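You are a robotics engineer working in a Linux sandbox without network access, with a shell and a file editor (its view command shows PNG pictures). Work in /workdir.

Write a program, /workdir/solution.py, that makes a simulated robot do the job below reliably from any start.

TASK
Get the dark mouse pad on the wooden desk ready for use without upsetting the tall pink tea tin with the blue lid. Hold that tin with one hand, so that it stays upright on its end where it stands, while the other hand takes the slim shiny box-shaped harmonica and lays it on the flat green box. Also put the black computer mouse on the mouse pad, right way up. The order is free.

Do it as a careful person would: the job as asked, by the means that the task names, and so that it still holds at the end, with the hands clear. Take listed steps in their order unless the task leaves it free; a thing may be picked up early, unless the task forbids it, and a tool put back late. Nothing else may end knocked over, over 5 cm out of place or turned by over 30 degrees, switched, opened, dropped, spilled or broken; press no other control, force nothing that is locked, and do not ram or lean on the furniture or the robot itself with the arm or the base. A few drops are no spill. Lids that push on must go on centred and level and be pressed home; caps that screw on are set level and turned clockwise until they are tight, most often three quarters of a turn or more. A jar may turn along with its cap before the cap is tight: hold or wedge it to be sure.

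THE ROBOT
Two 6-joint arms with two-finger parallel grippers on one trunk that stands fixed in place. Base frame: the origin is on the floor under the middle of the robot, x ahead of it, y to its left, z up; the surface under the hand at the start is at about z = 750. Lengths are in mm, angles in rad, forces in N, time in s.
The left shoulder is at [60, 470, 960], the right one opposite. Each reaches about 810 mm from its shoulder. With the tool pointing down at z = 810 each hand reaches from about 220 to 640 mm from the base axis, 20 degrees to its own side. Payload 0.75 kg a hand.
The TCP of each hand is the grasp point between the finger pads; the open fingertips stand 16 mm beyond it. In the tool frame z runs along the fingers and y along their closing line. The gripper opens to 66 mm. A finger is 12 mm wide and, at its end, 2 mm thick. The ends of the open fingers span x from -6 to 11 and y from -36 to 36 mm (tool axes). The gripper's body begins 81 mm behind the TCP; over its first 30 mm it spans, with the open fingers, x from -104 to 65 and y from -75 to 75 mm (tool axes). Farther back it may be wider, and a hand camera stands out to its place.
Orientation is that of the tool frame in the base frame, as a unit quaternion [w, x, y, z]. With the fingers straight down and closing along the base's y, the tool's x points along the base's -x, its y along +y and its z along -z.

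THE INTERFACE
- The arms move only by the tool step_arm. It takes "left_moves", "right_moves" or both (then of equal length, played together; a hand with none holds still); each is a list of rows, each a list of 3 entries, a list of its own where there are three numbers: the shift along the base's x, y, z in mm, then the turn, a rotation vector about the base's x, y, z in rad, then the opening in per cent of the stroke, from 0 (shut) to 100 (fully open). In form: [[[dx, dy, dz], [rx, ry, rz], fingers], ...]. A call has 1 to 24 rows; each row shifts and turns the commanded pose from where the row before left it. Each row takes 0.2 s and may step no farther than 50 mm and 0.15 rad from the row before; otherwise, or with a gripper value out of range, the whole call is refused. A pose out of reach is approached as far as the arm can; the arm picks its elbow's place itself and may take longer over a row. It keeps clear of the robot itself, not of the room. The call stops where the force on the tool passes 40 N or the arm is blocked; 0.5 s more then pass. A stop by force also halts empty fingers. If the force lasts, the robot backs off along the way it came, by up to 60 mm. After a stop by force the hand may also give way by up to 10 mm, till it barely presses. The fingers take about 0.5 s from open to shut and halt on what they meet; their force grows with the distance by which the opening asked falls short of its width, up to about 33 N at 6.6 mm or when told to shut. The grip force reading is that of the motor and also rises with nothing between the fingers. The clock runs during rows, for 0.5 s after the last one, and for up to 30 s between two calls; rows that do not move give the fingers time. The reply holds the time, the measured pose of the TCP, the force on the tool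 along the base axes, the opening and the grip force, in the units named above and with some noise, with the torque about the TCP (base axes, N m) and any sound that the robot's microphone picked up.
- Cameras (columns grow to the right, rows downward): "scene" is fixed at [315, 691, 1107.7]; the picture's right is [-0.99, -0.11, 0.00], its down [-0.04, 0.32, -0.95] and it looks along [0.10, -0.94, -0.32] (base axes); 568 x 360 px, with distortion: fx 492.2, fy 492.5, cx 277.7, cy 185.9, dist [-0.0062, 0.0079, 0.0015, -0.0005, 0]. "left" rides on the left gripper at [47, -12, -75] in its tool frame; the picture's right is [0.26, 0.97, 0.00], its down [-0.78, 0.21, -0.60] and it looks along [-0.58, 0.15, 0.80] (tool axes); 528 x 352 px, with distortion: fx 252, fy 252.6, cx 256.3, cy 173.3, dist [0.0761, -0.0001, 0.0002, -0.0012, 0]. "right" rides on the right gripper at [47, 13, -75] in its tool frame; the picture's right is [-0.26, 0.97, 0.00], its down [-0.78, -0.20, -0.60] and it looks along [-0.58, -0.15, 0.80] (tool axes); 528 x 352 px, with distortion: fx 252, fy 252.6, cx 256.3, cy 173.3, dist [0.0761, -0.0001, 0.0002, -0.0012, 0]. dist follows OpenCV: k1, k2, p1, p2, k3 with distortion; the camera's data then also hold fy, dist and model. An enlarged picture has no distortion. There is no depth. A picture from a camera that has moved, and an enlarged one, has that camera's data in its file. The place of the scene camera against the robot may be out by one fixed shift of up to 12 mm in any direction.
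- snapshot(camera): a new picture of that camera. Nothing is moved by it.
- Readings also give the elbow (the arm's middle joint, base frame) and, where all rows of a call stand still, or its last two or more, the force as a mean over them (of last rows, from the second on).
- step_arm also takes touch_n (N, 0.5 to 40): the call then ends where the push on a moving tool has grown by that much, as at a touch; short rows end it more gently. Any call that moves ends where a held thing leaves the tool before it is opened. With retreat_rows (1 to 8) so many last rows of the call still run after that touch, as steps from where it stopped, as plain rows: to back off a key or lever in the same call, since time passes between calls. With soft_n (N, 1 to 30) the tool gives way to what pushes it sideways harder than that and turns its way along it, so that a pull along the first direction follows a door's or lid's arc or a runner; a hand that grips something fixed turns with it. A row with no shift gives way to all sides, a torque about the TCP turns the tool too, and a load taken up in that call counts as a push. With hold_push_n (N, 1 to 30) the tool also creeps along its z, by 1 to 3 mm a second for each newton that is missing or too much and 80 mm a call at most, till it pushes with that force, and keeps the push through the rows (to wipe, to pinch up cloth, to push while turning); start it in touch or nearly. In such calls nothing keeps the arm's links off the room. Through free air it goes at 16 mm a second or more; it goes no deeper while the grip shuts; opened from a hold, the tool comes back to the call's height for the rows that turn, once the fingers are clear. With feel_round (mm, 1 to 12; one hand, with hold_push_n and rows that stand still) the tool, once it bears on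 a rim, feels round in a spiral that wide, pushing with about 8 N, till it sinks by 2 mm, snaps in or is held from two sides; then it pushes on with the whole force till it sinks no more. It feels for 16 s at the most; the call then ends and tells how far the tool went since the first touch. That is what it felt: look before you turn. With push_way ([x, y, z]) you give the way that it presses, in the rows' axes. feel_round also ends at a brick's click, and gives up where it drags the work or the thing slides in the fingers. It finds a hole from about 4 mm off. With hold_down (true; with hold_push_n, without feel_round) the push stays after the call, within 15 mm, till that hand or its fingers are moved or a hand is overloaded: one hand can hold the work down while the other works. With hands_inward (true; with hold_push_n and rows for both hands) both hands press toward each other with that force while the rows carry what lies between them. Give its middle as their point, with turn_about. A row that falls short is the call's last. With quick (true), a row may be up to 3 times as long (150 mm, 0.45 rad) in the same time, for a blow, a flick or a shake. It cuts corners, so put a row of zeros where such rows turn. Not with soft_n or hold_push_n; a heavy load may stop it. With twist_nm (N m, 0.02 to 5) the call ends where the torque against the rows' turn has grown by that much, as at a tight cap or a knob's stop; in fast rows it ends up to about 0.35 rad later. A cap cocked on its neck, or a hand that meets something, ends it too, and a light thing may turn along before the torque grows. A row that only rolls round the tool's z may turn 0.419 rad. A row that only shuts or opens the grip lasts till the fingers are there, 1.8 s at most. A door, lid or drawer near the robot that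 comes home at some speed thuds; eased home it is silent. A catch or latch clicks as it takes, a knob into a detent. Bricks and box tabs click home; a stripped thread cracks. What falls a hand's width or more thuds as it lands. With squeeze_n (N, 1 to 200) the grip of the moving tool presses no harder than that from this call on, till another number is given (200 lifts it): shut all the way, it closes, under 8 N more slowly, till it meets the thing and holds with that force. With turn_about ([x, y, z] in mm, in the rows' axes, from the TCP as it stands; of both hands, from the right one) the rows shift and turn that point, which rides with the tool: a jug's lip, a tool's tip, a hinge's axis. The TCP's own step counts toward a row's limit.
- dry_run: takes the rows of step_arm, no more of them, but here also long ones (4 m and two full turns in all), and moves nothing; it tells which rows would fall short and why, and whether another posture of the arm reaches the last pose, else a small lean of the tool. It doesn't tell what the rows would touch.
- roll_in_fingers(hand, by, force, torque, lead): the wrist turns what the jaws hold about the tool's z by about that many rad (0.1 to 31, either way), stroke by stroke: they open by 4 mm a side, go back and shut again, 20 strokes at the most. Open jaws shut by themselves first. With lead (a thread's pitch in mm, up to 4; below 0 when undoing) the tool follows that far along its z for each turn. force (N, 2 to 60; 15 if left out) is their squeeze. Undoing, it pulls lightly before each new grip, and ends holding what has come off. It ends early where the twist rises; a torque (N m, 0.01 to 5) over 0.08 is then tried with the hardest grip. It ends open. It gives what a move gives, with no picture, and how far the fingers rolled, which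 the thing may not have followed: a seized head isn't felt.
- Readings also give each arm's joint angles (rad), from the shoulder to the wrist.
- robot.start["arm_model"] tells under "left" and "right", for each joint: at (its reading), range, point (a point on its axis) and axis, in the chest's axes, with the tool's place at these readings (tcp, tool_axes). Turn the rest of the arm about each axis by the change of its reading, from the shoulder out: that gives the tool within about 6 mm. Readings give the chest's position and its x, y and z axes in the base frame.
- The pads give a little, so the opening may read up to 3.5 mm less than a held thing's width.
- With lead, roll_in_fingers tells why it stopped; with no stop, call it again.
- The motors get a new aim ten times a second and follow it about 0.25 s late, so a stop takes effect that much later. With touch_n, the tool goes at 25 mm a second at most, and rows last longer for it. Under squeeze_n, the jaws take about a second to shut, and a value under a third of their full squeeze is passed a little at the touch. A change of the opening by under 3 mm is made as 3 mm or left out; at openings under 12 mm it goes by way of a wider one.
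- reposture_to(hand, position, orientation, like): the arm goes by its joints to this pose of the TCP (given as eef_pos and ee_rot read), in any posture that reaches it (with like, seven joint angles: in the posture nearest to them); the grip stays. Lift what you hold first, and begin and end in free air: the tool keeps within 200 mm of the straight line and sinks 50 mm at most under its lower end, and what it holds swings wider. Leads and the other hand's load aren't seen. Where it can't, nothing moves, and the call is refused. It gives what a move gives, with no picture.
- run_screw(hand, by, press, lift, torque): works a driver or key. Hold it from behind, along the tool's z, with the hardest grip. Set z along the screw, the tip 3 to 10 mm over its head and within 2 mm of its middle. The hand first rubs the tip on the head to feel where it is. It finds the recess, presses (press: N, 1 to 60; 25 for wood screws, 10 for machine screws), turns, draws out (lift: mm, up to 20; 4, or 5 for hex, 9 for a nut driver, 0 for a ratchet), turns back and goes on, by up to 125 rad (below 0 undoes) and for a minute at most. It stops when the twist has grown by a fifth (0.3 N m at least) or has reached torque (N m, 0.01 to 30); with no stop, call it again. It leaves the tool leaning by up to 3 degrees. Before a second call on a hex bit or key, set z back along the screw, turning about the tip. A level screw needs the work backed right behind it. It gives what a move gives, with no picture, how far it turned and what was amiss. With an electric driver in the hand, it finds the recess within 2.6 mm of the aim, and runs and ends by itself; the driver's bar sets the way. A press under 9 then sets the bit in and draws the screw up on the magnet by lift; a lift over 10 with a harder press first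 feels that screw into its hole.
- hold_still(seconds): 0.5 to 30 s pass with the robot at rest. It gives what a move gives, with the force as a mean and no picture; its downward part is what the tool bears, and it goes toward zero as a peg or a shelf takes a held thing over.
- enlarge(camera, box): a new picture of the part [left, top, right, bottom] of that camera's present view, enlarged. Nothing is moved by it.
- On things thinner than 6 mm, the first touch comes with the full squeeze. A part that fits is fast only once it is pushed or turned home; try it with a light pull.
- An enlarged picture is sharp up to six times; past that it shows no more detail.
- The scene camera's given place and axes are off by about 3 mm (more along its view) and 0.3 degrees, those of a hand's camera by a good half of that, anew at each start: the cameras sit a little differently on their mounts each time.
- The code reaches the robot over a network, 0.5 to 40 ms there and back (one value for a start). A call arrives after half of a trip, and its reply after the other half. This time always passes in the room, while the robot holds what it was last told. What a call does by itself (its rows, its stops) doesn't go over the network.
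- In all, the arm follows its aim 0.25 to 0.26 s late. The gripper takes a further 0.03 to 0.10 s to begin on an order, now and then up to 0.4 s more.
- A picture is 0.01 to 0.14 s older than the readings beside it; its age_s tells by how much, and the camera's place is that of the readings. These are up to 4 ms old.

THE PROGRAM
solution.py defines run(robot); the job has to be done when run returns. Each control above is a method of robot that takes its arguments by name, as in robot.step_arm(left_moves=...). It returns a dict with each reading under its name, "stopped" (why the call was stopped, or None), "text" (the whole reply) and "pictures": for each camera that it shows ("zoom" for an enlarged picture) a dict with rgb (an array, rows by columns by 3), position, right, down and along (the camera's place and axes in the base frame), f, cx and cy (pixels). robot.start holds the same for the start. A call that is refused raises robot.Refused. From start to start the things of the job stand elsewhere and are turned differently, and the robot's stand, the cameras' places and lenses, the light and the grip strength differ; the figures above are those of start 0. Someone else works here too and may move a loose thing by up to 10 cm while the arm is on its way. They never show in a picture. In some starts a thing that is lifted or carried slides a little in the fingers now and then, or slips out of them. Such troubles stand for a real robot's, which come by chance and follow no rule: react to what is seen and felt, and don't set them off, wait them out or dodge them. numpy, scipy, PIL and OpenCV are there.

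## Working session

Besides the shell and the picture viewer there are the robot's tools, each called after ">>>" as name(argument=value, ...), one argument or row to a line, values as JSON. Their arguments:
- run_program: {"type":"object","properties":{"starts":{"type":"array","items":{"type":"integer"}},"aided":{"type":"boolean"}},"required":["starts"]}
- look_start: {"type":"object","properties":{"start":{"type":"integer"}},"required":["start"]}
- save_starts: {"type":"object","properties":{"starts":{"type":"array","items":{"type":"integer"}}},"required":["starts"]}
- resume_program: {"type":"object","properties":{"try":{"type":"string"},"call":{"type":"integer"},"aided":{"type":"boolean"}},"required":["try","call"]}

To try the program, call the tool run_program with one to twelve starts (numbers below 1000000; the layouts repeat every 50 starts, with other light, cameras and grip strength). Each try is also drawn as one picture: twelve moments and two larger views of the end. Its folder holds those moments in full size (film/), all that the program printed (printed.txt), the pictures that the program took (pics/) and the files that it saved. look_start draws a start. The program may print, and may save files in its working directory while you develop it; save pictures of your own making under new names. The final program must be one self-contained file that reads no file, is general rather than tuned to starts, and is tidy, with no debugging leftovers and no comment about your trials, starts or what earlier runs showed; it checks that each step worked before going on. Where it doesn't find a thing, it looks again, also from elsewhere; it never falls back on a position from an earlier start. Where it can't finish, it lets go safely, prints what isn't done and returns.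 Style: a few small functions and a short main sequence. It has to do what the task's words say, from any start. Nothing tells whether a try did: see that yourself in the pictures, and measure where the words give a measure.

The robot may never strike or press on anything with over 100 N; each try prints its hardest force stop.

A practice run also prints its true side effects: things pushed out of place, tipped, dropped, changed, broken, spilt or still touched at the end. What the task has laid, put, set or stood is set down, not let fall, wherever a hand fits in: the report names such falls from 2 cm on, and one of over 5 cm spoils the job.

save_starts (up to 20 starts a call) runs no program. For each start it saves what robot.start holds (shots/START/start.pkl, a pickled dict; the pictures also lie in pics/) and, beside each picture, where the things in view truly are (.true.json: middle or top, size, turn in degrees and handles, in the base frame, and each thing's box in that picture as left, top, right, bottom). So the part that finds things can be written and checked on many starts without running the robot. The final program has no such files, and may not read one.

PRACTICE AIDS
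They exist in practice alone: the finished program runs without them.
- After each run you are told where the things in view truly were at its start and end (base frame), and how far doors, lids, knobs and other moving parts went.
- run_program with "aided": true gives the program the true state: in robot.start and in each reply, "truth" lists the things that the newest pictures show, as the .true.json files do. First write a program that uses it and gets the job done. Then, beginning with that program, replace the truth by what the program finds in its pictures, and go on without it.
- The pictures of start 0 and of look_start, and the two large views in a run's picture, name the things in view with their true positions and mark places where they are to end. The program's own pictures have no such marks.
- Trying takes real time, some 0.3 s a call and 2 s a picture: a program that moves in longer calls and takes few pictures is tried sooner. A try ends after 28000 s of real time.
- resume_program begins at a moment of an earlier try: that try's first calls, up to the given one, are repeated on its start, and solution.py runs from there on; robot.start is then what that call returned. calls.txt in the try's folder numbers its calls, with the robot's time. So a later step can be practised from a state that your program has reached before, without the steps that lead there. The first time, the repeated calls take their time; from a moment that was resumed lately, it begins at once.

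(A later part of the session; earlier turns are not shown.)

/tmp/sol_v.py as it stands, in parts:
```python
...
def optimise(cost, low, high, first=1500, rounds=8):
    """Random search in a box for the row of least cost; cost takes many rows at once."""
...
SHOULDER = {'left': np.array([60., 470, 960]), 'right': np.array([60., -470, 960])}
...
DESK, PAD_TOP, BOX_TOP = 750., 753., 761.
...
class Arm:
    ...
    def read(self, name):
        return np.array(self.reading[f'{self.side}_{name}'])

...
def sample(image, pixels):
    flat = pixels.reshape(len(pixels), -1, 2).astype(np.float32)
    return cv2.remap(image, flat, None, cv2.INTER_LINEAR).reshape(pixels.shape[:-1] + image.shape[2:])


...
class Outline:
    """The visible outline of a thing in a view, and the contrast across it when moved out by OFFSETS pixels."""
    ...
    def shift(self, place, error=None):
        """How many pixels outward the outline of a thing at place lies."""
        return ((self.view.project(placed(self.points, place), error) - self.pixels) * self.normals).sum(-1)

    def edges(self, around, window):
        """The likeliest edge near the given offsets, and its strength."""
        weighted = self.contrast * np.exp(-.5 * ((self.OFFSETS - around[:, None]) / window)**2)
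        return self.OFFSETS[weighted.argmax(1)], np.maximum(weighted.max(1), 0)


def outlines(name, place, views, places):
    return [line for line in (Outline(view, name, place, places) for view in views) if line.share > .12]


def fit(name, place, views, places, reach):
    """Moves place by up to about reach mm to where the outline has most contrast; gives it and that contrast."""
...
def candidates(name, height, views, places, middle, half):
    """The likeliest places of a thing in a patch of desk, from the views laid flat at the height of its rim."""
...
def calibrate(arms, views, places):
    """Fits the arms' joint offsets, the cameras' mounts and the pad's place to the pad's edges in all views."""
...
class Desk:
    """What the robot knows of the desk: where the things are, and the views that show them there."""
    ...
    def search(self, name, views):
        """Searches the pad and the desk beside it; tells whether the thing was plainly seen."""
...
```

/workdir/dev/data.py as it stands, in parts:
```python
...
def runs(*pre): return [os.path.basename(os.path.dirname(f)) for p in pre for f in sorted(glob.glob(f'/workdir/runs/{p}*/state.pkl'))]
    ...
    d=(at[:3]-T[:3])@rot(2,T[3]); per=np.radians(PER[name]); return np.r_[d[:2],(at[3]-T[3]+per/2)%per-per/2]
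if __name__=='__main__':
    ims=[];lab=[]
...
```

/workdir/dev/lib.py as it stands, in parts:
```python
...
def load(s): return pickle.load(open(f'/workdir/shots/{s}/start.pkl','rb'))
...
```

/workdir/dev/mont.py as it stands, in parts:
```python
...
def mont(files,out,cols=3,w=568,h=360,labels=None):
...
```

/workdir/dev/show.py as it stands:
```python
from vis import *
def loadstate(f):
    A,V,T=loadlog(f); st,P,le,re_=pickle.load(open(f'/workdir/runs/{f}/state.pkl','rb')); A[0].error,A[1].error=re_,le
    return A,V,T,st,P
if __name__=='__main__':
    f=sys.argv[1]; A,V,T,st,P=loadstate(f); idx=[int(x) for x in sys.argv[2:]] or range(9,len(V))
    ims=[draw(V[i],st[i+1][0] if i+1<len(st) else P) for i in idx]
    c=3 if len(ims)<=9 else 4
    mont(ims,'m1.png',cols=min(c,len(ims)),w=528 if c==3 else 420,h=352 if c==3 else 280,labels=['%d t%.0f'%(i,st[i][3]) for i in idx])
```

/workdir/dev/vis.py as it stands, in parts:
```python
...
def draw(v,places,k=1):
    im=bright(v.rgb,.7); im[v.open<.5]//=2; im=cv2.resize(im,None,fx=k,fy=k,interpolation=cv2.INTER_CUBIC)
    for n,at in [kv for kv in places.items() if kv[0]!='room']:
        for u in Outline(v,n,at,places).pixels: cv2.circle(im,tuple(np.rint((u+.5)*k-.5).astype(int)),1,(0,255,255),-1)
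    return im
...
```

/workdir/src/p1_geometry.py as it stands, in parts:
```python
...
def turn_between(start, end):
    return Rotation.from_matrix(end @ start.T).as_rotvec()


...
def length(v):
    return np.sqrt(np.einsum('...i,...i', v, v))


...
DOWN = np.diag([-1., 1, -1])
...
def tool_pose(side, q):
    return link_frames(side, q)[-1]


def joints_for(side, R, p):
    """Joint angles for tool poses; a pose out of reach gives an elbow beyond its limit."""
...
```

View /workdir/dev/m1.png

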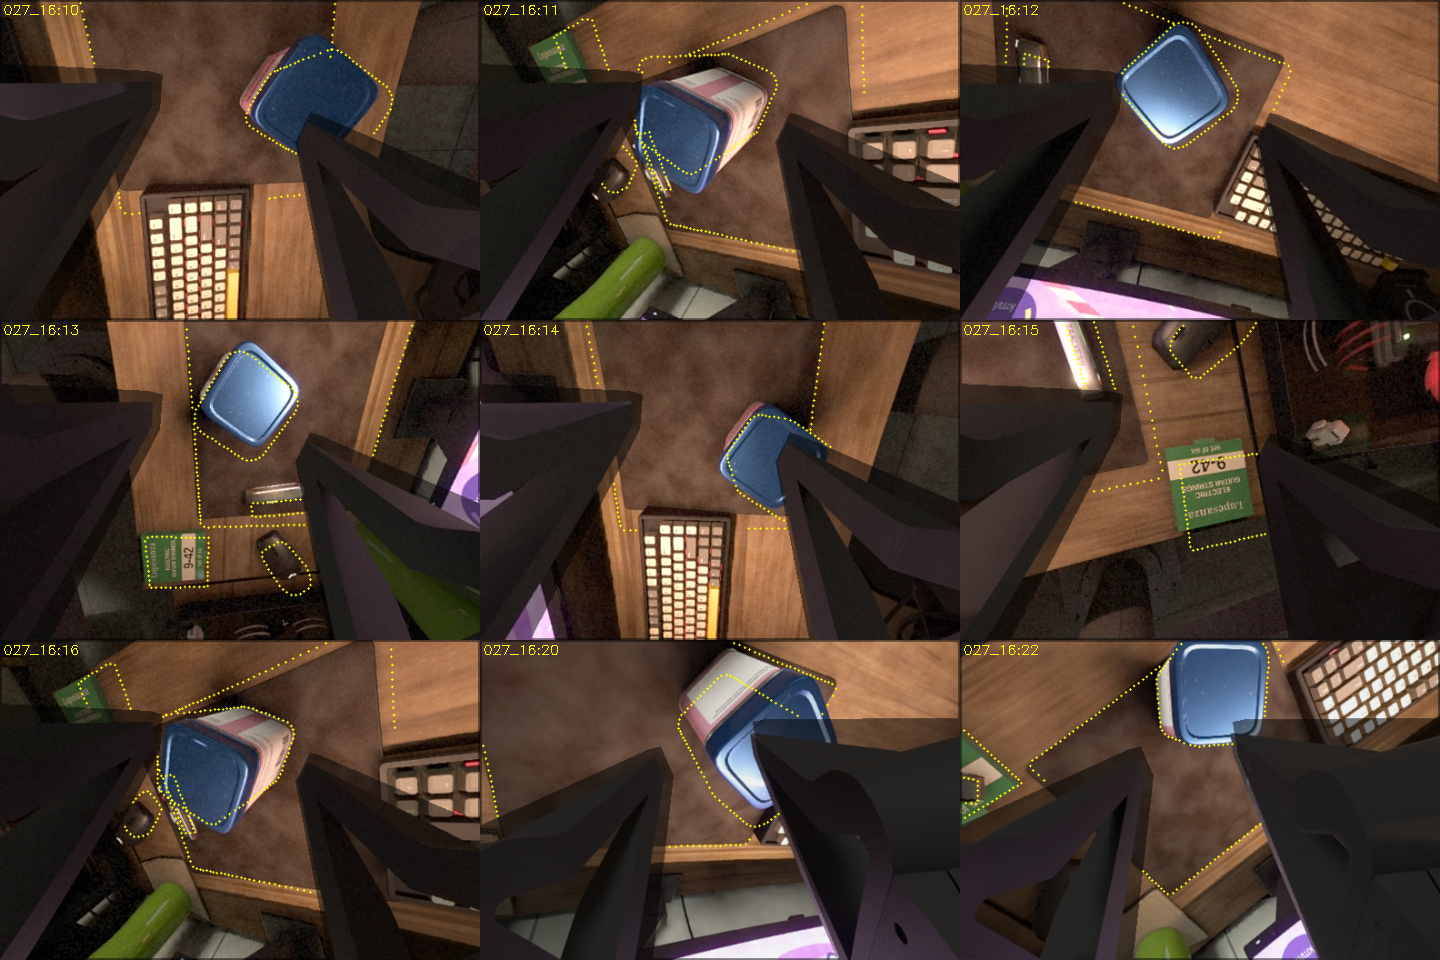

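```bash
cd /workdir/dev; export OMP_NUM_THREADS=1 OPENBLAS_NUM_THREADS=1; cat > cal.py <<'E'
"""replays the survey's calibration and draws chosen views"""
from show import *
f=sys.argv[1]; A,V,T,st,P=loadstate(f); ims=[]
for a in A: a.error=np.zeros(12)
A[0].error=st[3][1].copy(); Q={k:v for k,v in st[3][0].items() if k in('pad','room','tin')}
for i in range(3,11):
    if i>=8: ims.append(draw(V[i],Q))
    calibrate(A[::-1],V[:i+1],Q)
    if i>=8: ims.append(draw(V[i],Q))
    print(i,Q['pad'],np.degrees(V[i].arm.error[:9]),V[i].arm.error[9:],[round(float(fit('pad',Q['pad'],[v],Q,1)[1]),2) for v in V[:i+1]])
mont(ims[::2]+ims[1::2],'m1.png',cols=3,w=480,h=320)
E
python cal.py 027_start16
```

```text
3 [515.43  33.13 750.     0.  ] [-0.96  0.3  -0.6  -0.41  0.03  1.62 -0.23 -0.09 -0.01] [-0.34  1.28  0.24] [0.88, 0.89, 0.88, 0.87]
4 [514.27  31.26 750.     0.  ] [-1.04  0.3  -0.69 -0.28  0.36  1.63 -0.21 -0.14 -0.02] [-0.45  1.78 -0.45] [0.89, 0.9, 0.88, 0.86, 0.87]
5 [515.01  31.   750.     0.  ] [-1.08  0.4  -0.82 -0.33  0.41  1.63 -0.21 -0.14 -0.03] [-0.39  1.99 -0.46] [0.89, 0.9, 0.88, 0.86, 0.87, 0.82]
6 [513.16  31.94 750.     0.  ] [-0.96  0.32 -0.66 -0.22  0.4   1.69 -0.22 -0.25 -0.02] [-0.37  1.86 -0.47] [0.88, 0.89, 0.88, 0.86, 0.87, 0.82, 0.84]
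7 [512.94  32.68 750.     0.  ] [-0.91  0.31 -0.66 -0.22  0.36  1.76 -0.19 -0.26 -0.03] [-0.35  2.2  -0.1 ] [0.88, 0.89, 0.88, 0.86, 0.87, 0.82, 0.84, 0.84]
8 [507.29  37.74 750.     0.01] [-2.48  1.28 -0.64  0.56 -0.7   3.18 -0.   -0.    0.03] [-0.09  0.02  0.11] [0.88, 0.89, 0.88, 0.86, 0.86, 0.8, 0.84, 0.84, 0.52]
9 [485.23  56.55 750.     0.05] [ 1.77  1.37 -0.19 -0.94  3.23  2.03  0.47  1.02  0.04] [ 4.55 -2.05  1.98] [0.88, 0.89, 0.88, 0.86, 0.86, 0.74, 0.84, 0.84, 0.36, 0.71]
10 [485.45  55.83 750.     0.05] [ 2.7   2.03 -0.58 -1.76  3.73  2.95 -0.03  0.9  -0.02] [4.48 1.28 1.56] [0.88, 0.89, 0.88, 0.86, 0.86, 0.74, 0.84, 0.84, 0.43, 0.7, 0.37]
```

View /workdir/dev/m1.png

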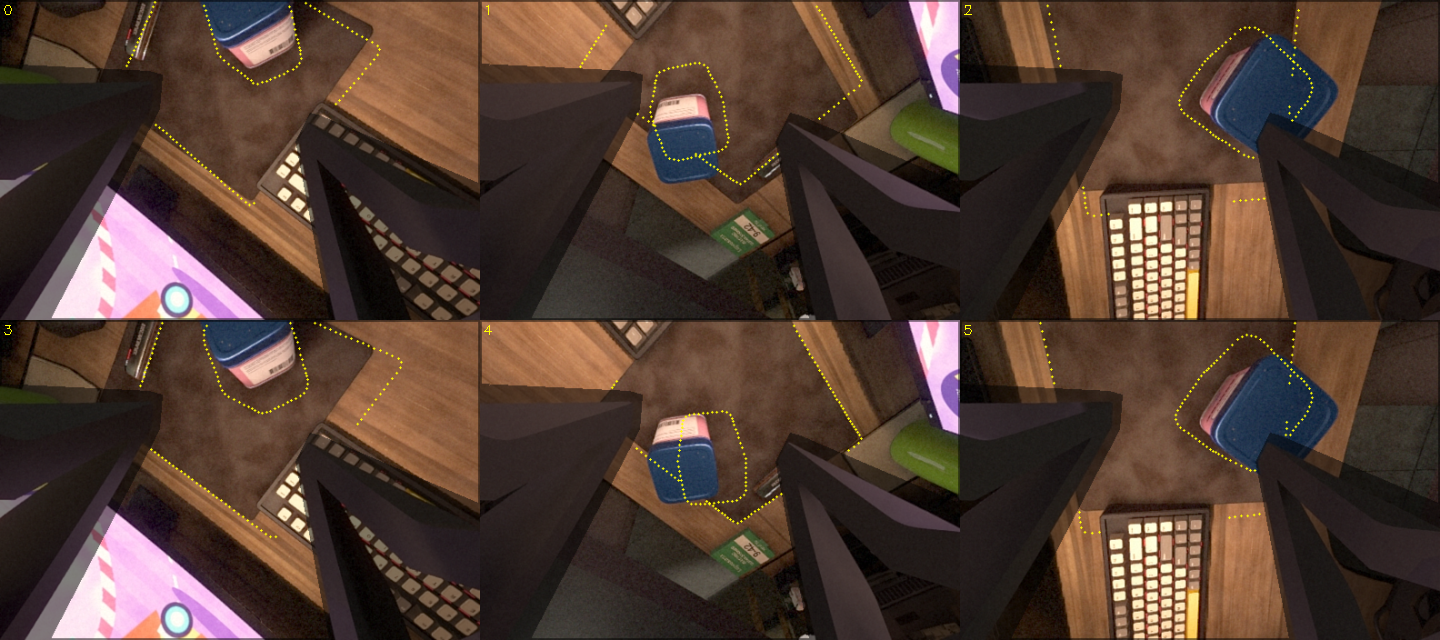

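```bash
cd /workdir/dev; export OMP_NUM_THREADS=1 OPENBLAS_NUM_THREADS=1; cat > cb.py <<'E'
"""stress test of the survey's calibration: cb.py VARIANT REPEATS SIGMA RUNS"""
from data import *
import multiprocessing as mp
def one(f):
    A,V,T,st,P=loadstate(f); first=[v.arm.side for v in V].index('left'); V=V[:first+3]; K=first-5; out=[]
    q0=[v.q.copy() for v in V]; ref={'right':st[first-1][1],'left':st[first+3][1] if V[-1].arm.side=='left' else None}
    ref={a.side:a.error.copy() for a in A}; rng=np.random.default_rng(int(f.split('start')[1]))
    if f=='027_start16': ref['left']*=0
    room=P['room']
    for rep in range(REP):
        new={h:rng.normal(0,SIG,6) for h in ref}
        for v,q in zip(V,q0): v.q=q+(ref[v.arm.side][:6]-new[v.arm.side] if rep else 0)
        d=Desk.__new__(Desk); d.right,d.left=A; d.views=V[:K]
        for a in A: a.error=np.zeros(12)
        qu,d.places,d.right.error=max(map(d.suppose_pad,candidates('pad',DESK,d.views,{},(530,110),(130,190))),key=lambda e:e[0])
        for i in range(K,len(V)):
            if i in (K,first): d.search('tin',V[:i])
            S.calibrate([d.left,d.right],V[:i+1],d.places)
        Q=[fit('pad',d.places['pad'],[v],d.places,1)[1] for v in V]; d.search('tin',V)
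        out.append((qu,min(Q[:first]),min(Q[first:]),fit('tin',d.places['tin'],V[first:],d.places,1)[1] if 'tin' in d.places else 0))
    return f,np.array(out)
if __name__=='__main__':
    REP,SIG=int(sys.argv[2]),float(sys.argv[3])
    if sys.argv[1]!='-': exec(open(sys.argv[1]).read(),S.__dict__)
    last={f.split('start')[1]:f for f in runs(*sys.argv[4:])}; R=[]; t=time.time()
    for f,o in mp.Pool(2).imap(one,list(last.values())):
        R.append(o); bad=(o[:,0]<.6)|(o[:,1]<.6)|(o[:,2]<.6)
        if bad.any(): print(f,np.nonzero(bad)[0],' '.join(str(x) for x in o[bad]),flush=True)
    R=np.vstack(R); print(len(R),'bad',(R<.6).sum(0),'median',np.median(R,0),'p10',np.percentile(R,10,axis=0),'%.0fs'%(time.time()-t))
E
python cb.py - 3 .03 023 024 025 026 027
```

```text
026_start20 [1 2] [0.42 0.   0.11 0.2 ] [0.58 0.   0.   0.  ]
024_start0 [1 2] [0.6  0.   0.31 0.11] [0.46 0.76 0.72 0.94]
024_start11 [2] [0.6 0.  0.  0. ]
024_start27 [0 2] [0.56 0.81 0.84 0.96] [0.46 0.82 0.45 0.72]
025_start29 [1 2] [0.58 0.   0.   0.  ] [0.49 0.75 0.82 0.95]
024_start34 [1] [0.48 0.31 0.18 0.48]
025_start17 [1 2] [0.46 0.76 0.8  0.97] [0.43 0.63 0.8  0.96]
025_start23 [2] [0.74 0.82 0.58 0.42]
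026_start30 [2] [0.42 0.12 0.18 0.38]
027_start35 [1] [ 0.72  0.67  0.12 -0.01]
026_start38 [1] [0.47 0.8  0.14 0.07]
026_start39 [2] [0.68 0.68 0.37 0.33]
027_start14 [1] [0.49 0.22 0.75 0.1 ]
027_start16 [0 1] [0.89 0.74 0.45 0.18] [0.89 0.74 0.46 0.64]
027_start19 [2] [0.46 0.79 0.87 0.95]
57 bad [14  8 14 15] median [0.74 0.76 0.78 0.81] p10 [0.46 0.18 0.16 0.11] 125s
```

```bash
cd /workdir/dev; export OMP_NUM_THREADS=1 OPENBLAS_NUM_THREADS=1; cat > /tmp/er.py <<'E'
import pickle,glob,numpy as np
np.set_printoptions(precision=1,suppress=True,linewidth=200)
last={f.split('start')[1]:f for p in ('020','021','022','023','024','025','026','027') for f in sorted(glob.glob(f'/workdir/runs/{p}*/state.pkl'))}
E=[]
for f in last.values():
    st,P,le,re=pickle.load(open(f,'rb')); E.append(np.r_[le,re])
E=np.array(E); D=np.degrees
print(len(E)); print('L mean',D(E[:,:9].mean(0)),'sd',D(E[:,:9].std(0)),'max',D(np.abs(E[:,:9]).max(0)),E[:,9:12].std(0))
print('R mean',D(E[:,12:21].mean(0)),'sd',D(E[:,12:21].std(0)),'max',D(np.abs(E[:,12:21]).max(0)),E[:,21:].std(0))
print(np.corrcoef(E[:,12:18].T).round(1))
E
python /tmp/er.py
```

```text
27
L mean [ 0.   0.3 -0.4  0.1  0.4  0.  -0.1 -0.  -0. ] sd [0.9 0.6 0.8 2.  1.5 2.  0.1 0.2 0. ] max [2.9 2.2 2.6 4.  3.5 5.1 0.4 0.9 0.1] [1.  0.7 0.4]
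R mean [ 0.1  0.1 -0.3 -0.   0.1 -0.4 -0.1 -0.1 -0. ] sd [0.9 0.3 0.4 1.8 1.3 1.8 0.1 0.1 0. ] max [2.4 0.7 0.9 4.  3.7 3.5 0.3 0.3 0.1] [0.9 0.8 0.7]
[[ 1.   0.3 -0.2 -0.8 -0.5  0.4]
 [ 0.3  1.  -0.8 -0.2 -0.4  0.1]
 [-0.2 -0.8  1.  -0.1 -0.  -0.2]
 [-0.8 -0.2 -0.1  1.   0.5 -0.3]
 [-0.5 -0.4 -0.   0.5  1.  -0.2]
 [ 0.4  0.1 -0.2 -0.3 -0.2  1. ]]
```

```bash
cd /workdir/dev; export OMP_NUM_THREADS=1 OPENBLAS_NUM_THREADS=1; cat > te.py <<'E'
"""joint errors with the pad and the tin pinned at their true places"""
from data import *
import multiprocessing as mp
def one(f):
    A,V,T,st,P=loadstate(f); first=[v.arm.side for v in V].index('left'); V=V[:first+3]; Q=dict(st[first+3][0])
    usual=np.tile(np.r_[np.full(6,.05),np.full(3,.005),np.full(3,1.8)],2)
    lines=[(n,l) for n in('pad','tin') for l in outlines(n,Q[n],V,Q)]; edges=[l.edges(l.shift(Q[n]),1.5) for n,l in lines]
    tin=T['tin'].copy(); tin[3]+=np.round((Q['tin'][3]-tin[3])/(np.pi/2))*np.pi/2
    def misfit(v):
        errors=dict(zip(A,np.split(v[:24]*usual,2))); pl={'pad':T['pad']+(0,0,0,v[24]/100),'tin':tin+(v[25],v[26],0,v[27]/100)}
        gaps=np.concatenate([(l.shift(pl[n],errors[l.view.arm])-o)*s for (n,l),(o,s) in zip(lines,edges)])
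        return np.r_[gaps/(1+(gaps/1.5)**2)**.25/1.5,v[:24],v[24]/1,v[25:27]/2]
    r=least_squares(misfit,np.r_[np.concatenate([a.error for a in A])/usual,0,0,0,0],max_nfev=60); v=r.x
    return f,np.r_[v[:24]*usual,v[24:],np.sqrt((r.fun[:-27]**2).mean())]
if __name__=='__main__':
    last={f.split('start')[1]:f for f in runs(*sys.argv[1:]) if f not in('027_start16',)}; E=[]
    for f,e in mp.Pool(2).imap(one,list(last.values())): E.append(e); print(f,np.degrees(e[:6]).round(1),np.degrees(e[12:18]).round(1),e[24:].round(2))
    E=np.array(E); D=np.degrees; np.save('te.npy',E)
    for o in(0,12): print('mean',D(E[:,o:o+9].mean(0)),E[:,o+9:o+12].mean(0),'sd',D(E[:,o:o+9].std(0)),E[:,o+9:o+12].std(0))
E
python te.py 020 021 022 023 024 025 026 027
```

```text
020_start3 [ 0.1  0.4 -0.8 -0.6  0.5 -1.6] [ 0.6  0.4 -0.4 -1.2  0.8  0.3] [ 0.16  0.97  1.02 -0.49  0.12]
020_start4 [-0.7  0.3 -0.7  1.5  0.9 -2.6] [-0.1 -0.   0.3 -0.7 -0.5 -2.3] [-0.67  2.04 -0.57 -1.69  0.13]
024_start0 [-0.   0.   0.   0.9 -0.9 -0.4] [-1.  -1.3  2.3  1.6 -2.6  3.1] [0.44 1.4  0.33 0.78 0.23]
021_start12 [-0.3  0.1 -0.4  0.7  0.2 -2.6] [-0.7  0.3 -0.5  2.1  0.5  1.1] [ 0.06  0.83  1.1  -1.12  0.14]
021_start13 [-1.4  0.7 -1.1  2.6  1.8 -1.9] [ 1.4 -0.2  1.4 -2.5 -2.3 -5.1] [-0.66  0.87  2.77 -6.05  0.2 ]
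021_start5 [-0.  -0.2  0.7  1.7 -2.4 -1.9] [-1.3  0.4 -0.7  3.8  0.7 -1.9] [ 1.25 -0.29  0.67 -1.38  0.18]
022_start1 [-0.3 -0.3  0.4  1.  -0.9  2.5] [ 0.6 -0.  -0.2 -1.5  0.9  1.3] [ 0.66 -0.14  0.32  0.71  0.13]
024_start11 [ 1.   0.2 -0.3 -2.2 -1.3  1.3] [ 1.2  0.2 -0.2 -2.2  0.8  0.3] [0.75 0.23 0.53 0.16 0.1 ]
022_start18 [-0.2 -0.5  0.4  1.4 -0.3 -2.1] [ 1.6  0.  -0.5 -4.   1.6 -0.1] [ 0.42  0.37 -0.14 -0.66  0.09]
026_start20 [ 0.4  0.9 -1.8 -1.7  1.7 -0.8] [ 0.4  0.4 -0.4 -1.1  0.8  1.1] [-0.17  1.99  0.68 -2.38  0.21]
024_start27 [-2.   0.4 -1.3  4.1  3.8 -0. ] [-1.3  0.6 -0.2  2.9 -1.4  0.1] [-1.36 -0.36  1.51 -0.98  0.13]
025_start29 [ 0.6  0.   0.1 -1.  -0.9  1.5] [-0.5  0.5 -1.1  1.3  1.4  1.1] [0.68 0.55 0.19 1.72 0.09]
024_start34 [-0.4  0.4 -0.8  1.4  0.9 -1. ] [-1.1  0.   0.1  3.1 -0.6 -0.7] [-0.11  0.97  0.79 -0.62  0.08]
022_start7 [-0.8  0.6 -1.5  0.8  3.4 -3.7] [ 0.3  0.4 -1.1  0.6  1.9  2.2] [-0.72  1.48  1.35 -2.81  0.17]
025_start17 [-0.3  0.1 -0.3  0.1  0.7 -1.2] [ 0.7  0.8 -1.3 -0.6  2.8  1.2] [ 0.17  0.48  0.41 -1.79  0.1 ]
025_start23 [ 0.2  0.3 -0.4 -0.8  0.1 -3.1] [ 0.1  0.1 -0.5  0.6  1.2  2.2] [-0.04  0.57  0.86 -2.86  0.09]
025_start28 [ 0.4  0.   0.1 -0.7 -1.  -1.5] [-0.1 -0.2  0.2  0.3 -0.  -2.6] [0.59 0.05 1.27 1.81 0.13]
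026_start30 [ 0.2  0.6 -1.6 -1.   1.3  2. ] [ 0.9  0.7 -1.1 -0.7  2.6  0.4] [ 0.64 -0.66 -0.16  0.78  0.11]
027_start35 [ 1.9 -0.2  0.6 -3.9 -2.4 -0.7] [-0.7  1.2 -1.4  3.4  1.4 -0.7] [1.24 1.14 1.54 4.92 0.2 ]
026_start36 [ 0.  -0.   0.2 -0.5 -0.7  0. ] [-0.1 -0.6  1.7 -0.9 -2.   1.1] [ 0.26  0.98  0.19 -0.3   0.12]
026_start38 [ 0.2  0.5 -1.  -0.6  0.5  1.6] [-0.6  0.3 -0.1  2.3 -1.  -2.4] [0.51 2.25 2.37 1.53 0.11]
026_start39 [ 0.   0.2  0.1  0.5 -0.9 -1.7] [ 0.3 -1.7  2.5 -2.5 -2.5  3.2] [ 0.95  0.14  0.56 -0.52  0.15]
027_start10 [ 0.2  0.6 -0.7  0.   0.1  0.2] [-0.3  0.2 -0.9  1.5  1.7 -0.4] [0.47 0.37 0.86 0.5  0.15]
027_start14 [-0.6 -0.2 -0.6  2.2  1.1  1.8] [-0.  -0.3  0.3  1.   1.2 -1.2] [ 0.11  0.7   1.77 -3.15  0.18]
027_start15 [ 0.9 -0.2  0.2 -2.1 -1.1  2.4] [ 0.1 -0.2  0.4 -1.2 -1.1 -2.7] [0.41 0.77 0.21 0.65 0.1 ]
027_start19 [ 1.6  0.1  0.3 -4.  -1.9  1.1] [-0.9 -1.1  2.1  0.7 -2.6 -1.8] [0.99 0.68 0.17 0.75 0.19]
mean [ 0.03  0.19 -0.4  -0.    0.09 -0.49 -0.07 -0.08 -0.01] [-0.23  0.38 -0.71] sd [0.8  0.34 0.69 1.84 1.53 1.77 0.12 0.13 0.03] [0.97 0.78 0.63]
mean [-0.03  0.03  0.02  0.22  0.14 -0.11 -0.08 -0.06 -0.01] [-0.13  0.68 -0.06] sd [0.8  0.63 1.09 1.98 1.61 1.95 0.15 0.13 0.03] [0.77 0.8  1.04]
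```

```bash
cd /workdir/dev; export OMP_NUM_THREADS=1 OPENBLAS_NUM_THREADS=1; cat > /tmp/t2.py <<'E'
import sys; sys.path.insert(0,'/workdir/src')
from p1_geometry import *
np.set_printoptions(precision=2,suppress=True,linewidth=200)
E=np.load('te.npy')
for side,o,s in(('left',0,1),('right',12,-1)):
    for p in((450,s*100,800),(400,s*150,970),(350,s*150,1000),(350,s*300,900),(300,s*150,1050),(500,0,850)):
        q=joints_for(side,DOWN,np.array(p,float)); R,P=tool_pose(side,q+E[:,o:o+6]); d=P-p
        a=np.degrees([turn_between(DOWN,r) for r in R]); print(side,p,'shift mean',d.mean(0),'sd',d.std(0),'max',length(d).max().round(1),'turn sd',a.std(0),length(a).min().round(1),length(a).max().round(1))
    w,U=np.linalg.eigh(np.cov(E[:,o:o+6].T)); print(np.degrees(np.sqrt(w))); print(U.T)
E
python /tmp/t2.py
```

```text
left (450, 100, 800) shift mean [ 1.28 -0.71  0.25] sd [3.82 1.08 1.59] max 9.0 turn sd [1.82 0.94 1.93] 0.0 5.9
left (400, 150, 970) shift mean [ 1.27 -0.78  0.64] sd [3.2  1.91 1.72] max 8.6 turn sd [1.91 1.   1.75] 0.0 5.5
left (350, 150, 1000) shift mean [ 1.21 -0.92  0.77] sd [2.87 2.33 1.78] max 8.6 turn sd [1.87 1.08 1.73] 0.0 5.5
left (350, 300, 900) shift mean [ 1.88 -0.81  0.78] sd [2.31 2.13 1.62] max 6.7 turn sd [1.77 0.82 2.05] 0.0 6.1
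left (300, 150, 1050) shift mean [ 1.04 -0.97  0.89] sd [2.66 2.81 1.87] max 9.2 turn sd [1.82 1.19 1.69] 0.0 5.3
left (500, 0, 850) shift mean [-61.34  65.97 116.98] sd [5.57 1.88 1.55] max 157.4 turn sd [1.7  0.9  1.84] 0.0 4.4
[0.07 0.15 0.3  1.27 1.64 2.46]
[[ 0.53  0.62  0.51  0.17  0.21  0.02]
 [-0.77  0.48  0.32 -0.25 -0.07  0.03]
 [ 0.08  0.58 -0.65  0.18 -0.45  0.  ]
 [-0.09 -0.2   0.41  0.6  -0.65  0.09]
 [-0.12  0.02 -0.13  0.26  0.29  0.91]
 [-0.31  0.05 -0.15  0.67  0.5  -0.41]]
right (450, -100, 800) shift mean [-0.81 -0.13 -0.28] sd [3.47 2.06 2.01] max 7.7 turn sd [1.58 1.45 2.45] 1.3 7.9
right (400, -150, 970) shift mean [-0.78  0.02 -0.24] sd [2.99 2.6  1.91] max 7.0 turn sd [1.68 1.52 2.21] 1.4 7.4
right (350, -150, 1000) shift mean [-0.78 -0.02 -0.22] sd [2.87 2.79 2.  ] max 7.2 turn sd [1.62 1.6  2.19] 1.4 7.4
right (350, -300, 900) shift mean [-0.77  0.13 -0.18] sd [2.14 3.09 1.87] max 7.1 turn sd [1.61 1.25 2.6 ] 1.2 8.2
right (300, -150, 1050) shift mean [-0.77 -0.05 -0.21] sd [2.94 2.93 2.16] max 7.5 turn sd [1.55 1.68 2.1 ] 1.5 7.1
right (500, 0, 850) shift mean [-62.17 -65.86 116.67] sd [5.58 2.52 2.26] max 152.8 turn sd [1.45 1.39 2.06] 1.4 5.7
[0.1  0.21 0.4  1.85 2.15 2.19]
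[[ 0.31 -0.71 -0.59  0.1  -0.2  -0.  ]
 [-0.87 -0.2  -0.29 -0.34  0.04 -0.03]
 [ 0.05  0.61 -0.53 -0.11 -0.57  0.11]
 [ 0.19  0.22 -0.36 -0.2   0.49 -0.71]
 [-0.13 -0.13  0.32  0.15 -0.6  -0.69]
 [-0.29  0.15 -0.24  0.89  0.18 -0.04]]
```

```bash
cd /workdir/dev; export OMP_NUM_THREADS=1 OPENBLAS_NUM_THREADS=1; cat > vA.py <<'E'
def usual_error(side):
    q = joints_for(side, DOWN, np.array([420, np.sign(SHOULDER[side][1]) * 130, 880]))
    (R, p), (moved_R, moved_p) = tool_pose(side, q), tool_pose(side, q + np.eye(6) / 1000)
    spread = np.diag(np.repeat([1, 1, .004, 1.5], 3))
    spread[:6, :6] = np.linalg.inv(1000 * np.c_[(moved_p - p) / SH, turn_between(R, moved_R) / .035].T)
    return spread
SH=4
USUAL={s:usual_error(s) for s in SHOULDER}
def best_move(lines, slopes, span):
    contrast = cv2.GaussianBlur(np.vstack([line.contrast for line in lines]), (31, 1), .5 + span / 5)
    def cost(moves):
        columns = (moves @ slopes.T - Outline.OFFSETS[0]) * 2
        return -sample(contrast, np.dstack(np.broadcast_arrays(columns, np.arange(len(slopes))))).mean(1)
    return optimise(cost, [-span] * 3, [span] * 3, 800, 4)
def align(view, names, places):
    error, steps = view.arm.error, np.eye(12)[6:9] / 350
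    lines = [(line, places[name]) for name in names for line in outlines(name, places[name], [view], places)]
    if not lines: return error
    slopes = np.vstack([np.array([line.shift(place, error + step) for step in steps]).T for line, place in lines])
    return error + best_move([l for l,_ in lines], slopes, 40)[0] @ steps
NAMES=('pad','tin')
def calibrate(arms, views, places):
    names = [name for name in NAMES if name in places]
    rough = align(views[-1], names, places)
    for window in (5, 3, 1.5):
        lines = [(line, k) for k, name in enumerate(names) for line in outlines(name, places[name], views, places)]
        edges = [line.edges(line.shift(places[names[k]], rough if window == 5 and line.view is views[-1] else None), window) for line, k in lines]
        def unpack(v):
            return ({arm: USUAL[arm.side] @ part for arm, part in zip(arms, np.split(v[:24], 2))},
                    [places[name] + (x, y, 0, yaw / 100) for name, (x, y, yaw) in zip(names, v[24:].reshape(-1, 3))])
        def misfit(v):
            errors, moved = unpack(v)
            gaps = np.concatenate([(line.shift(moved[k], errors[line.view.arm]) - offset) * strength
                                   for (line, k), (offset, strength) in zip(lines, edges)])
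            return np.r_[gaps / (1 + (gaps / window * 2)**2)**.25 / 1.5, v[:24], v[24:] / 100, moved[0][3] / .02]
        v = np.concatenate([np.linalg.solve(USUAL[arm.side], arm.error) for arm in arms] + [np.zeros(3 * len(names))])
        errors, moved = unpack(least_squares(misfit, v, max_nfev=12).x)
        for arm in arms: arm.error = errors[arm]
        places.update(zip(names, moved), room=moved[0])
E
python - <<'E'
s=open('cb.py').read()
s=s.replace("new={h:rng.normal(0,SIG,6) for h in ref}","new={h:U[h][:6,:6]@rng.normal(0,SIG,6) for h in ref}")
s=s.replace("    ref={a.side:a.error.copy() for a in A};","    ref={a.side:a.error.copy() for a in A}; ref=REF.get(f,ref);")
s=s.replace("    if f=='027_start16': ref['left']*=0\n","")
s=s.replace("def one(f):","ns=dict(S.__dict__); exec(open('vA.py').read(),ns); U=ns['USUAL']; REF=pickle.load(open('ref.pkl','rb')) if os.path.exists('ref.pkl') else {}\ndef one(f):")
s=s.replace("        out.append((qu,","        if rep==0: got={a.side:a.error.copy() for a in A}\n        out.append((qu,").replace(" else 0))\n"," else 0,length(d.places['pad'][:2]-T['pad'][:2])))\n").replace("return f,np.array(out)","return f,np.array(out),got")
s=s.replace("for f,o in mp","for f,o,got in mp").replace("        R.append(o);","        REF[f]=got; R.append(o);")
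s+="    if REP==1: pickle.dump(REF,open('ref.pkl','wb'))\n"
s=s.replace("'p10',np.percentile(R,10,axis=0)","'p10',np.percentile(R,10,axis=0),'max',R[:,-1].max()")
open('cb.py','w').write(s)
E
python cb.py vA.py 1 1 023 024 025 026 027;  python cb.py vA.py 5 1.1 023 024 025 026 027; python cb.py - 5 1.1 023 024 025 026 027 | tail -1
```

```text
024_start11 [0] [0.5  0.82 0.81 0.78 1.39]
024_start27 [0] [0.56 0.82 0.85 0.96 1.45]
027_start35 [0] [  0.47   0.     0.     0.   290.46]
19 bad [3 1 1 1 0] median [0.77 0.81 0.81 0.91 2.61] p10 [0.55 0.74 0.75 0.69 1.36] max 290.4594023348701 55s
024_start11 [0 2] [0.51 0.82 0.81 0.78 1.45] [0.51 0.82 0.81 0.79 2.31]
024_start27 [0 2] [0.56 0.82 0.85 0.96 1.51] [0.51 0.82 0.85 0.96 4.5 ]
025_start29 [2] [  0.69   0.     0.07   0.   211.96]
026_start30 [3] [  0.44   0.     0.3    0.   166.15]
027_start35 [0 1 2 3] [  0.45   0.     0.     0.   290.44] [  0.48   0.     0.     0.   396.54] [  0.48   0.     0.     0.   283.34] [0.71 0.67 0.4  0.75 5.63]
026_start38 [1] [0.48 0.8  0.84 0.96 0.85]
95 bad [9 5 6 5 1] median [0.77 0.81 0.81 0.9  3.54] p10 [0.64 0.68 0.75 0.67 1.61] max 396.537069034612 255s
95 bad [4 2 6 4 1] median [0.78 0.79 0.8  0.85 4.85] p10 [0.72 0.67 0.72 0.64 1.74] max 198.9627779434678 182s
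```

```bash
cd /workdir/dev; export OMP_NUM_THREADS=1 OPENBLAS_NUM_THREADS=1; cat > /tmp/d1.py <<'E'
import sys; sys.path.insert(0,'/workdir/dev')
from data import *
exec(open(sys.argv[1]).read(),S.__dict__)
f=sys.argv[2]; A,V,T,st,P=loadstate(f); K=[v.arm.side for v in V].index('left')-5; ims=[]
for a in A: a.error=np.zeros(12)
print(T['pad']); ims=[draw(v,{'pad':T['pad']}) for v in V[:3]]
for at in candidates('pad',DESK,V[:K],{},(530,110),(130,190)):
    Q={'pad':at}; A[0].error=np.zeros(12); print('cand',at)
    for k in range(K):
        S.calibrate(A[::-1],V[:k+1],Q); print('   ',Q['pad'],np.degrees(A[0].error[:6]),[round(float(fit('pad',Q['pad'],[v],Q,1)[1]),2) for v in V[:k+1]])
    if len(ims)<9: ims+=[draw(v,Q) for v in V[:3]]
mont(ims,'m1.png',cols=3,w=480,h=320)
E
python /tmp/d1.py vA.py 027_start35
```

```text
[505.    91.   750.     0.01]
cand [458.  68. 750.   0.]
    [452.43  62.23 750.     0.  ] [-2.58  2.73 -3.99  6.93  5.36 -3.22] [0.51]
    [450.86  51.88 750.    -0.01] [-2.26  4.06 -6.17  6.64  7.85 -0.75] [0.51, 0.44]
    [449.57  47.26 750.    -0.02] [-1.98  4.68 -7.09  6.1   8.94 -0.42] [0.5, 0.44, 0.44]
cand [656. 182. 750.   0.]
    [693.94 163.64 750.     0.01] [-1.39  2.23 -3.63  3.71  4.72 -1.07] [0.47]
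    [684.54 179.96 750.     0.  ] [-1.77  1.82 -2.85  4.82  3.79 -1.93] [0.48, 0.38]
    [683.64 170.37 750.     0.  ] [-1.62  2.72 -4.55  4.42  5.76 -1.38] [0.49, 0.41, 0.58]
cand [656.   128.   750.     0.05]
    [687.28  75.11 750.     0.  ] [-1.71  1.92 -3.1   4.59  4.05 -2.17] [0.47]
    [675.72  39.06 750.    -0.  ] [-2.07  1.79 -2.83  5.63  3.82 -2.93] [0.53, 0.41]
    [684.4   40.78 750.     0.  ] [-1.57  2.44 -3.99  4.28  5.23 -1.73] [0.51, 0.39, 0.6]
cand [530.    68.   750.    -0.05]
    [518.45  72.35 750.    -0.  ] [-1.29  0.46 -0.6   3.49  0.85 -1.78] [0.41]
    [522.41  59.48 750.    -0.01] [-0.83  1.71 -2.73  2.53  3.39 -0.35] [0.39, 0.47]
    [502.97  65.93 750.    -0.01] [-1.22  1.65 -2.33  3.79  2.85 -0.45] [0.43, 0.43, 0.36]
```

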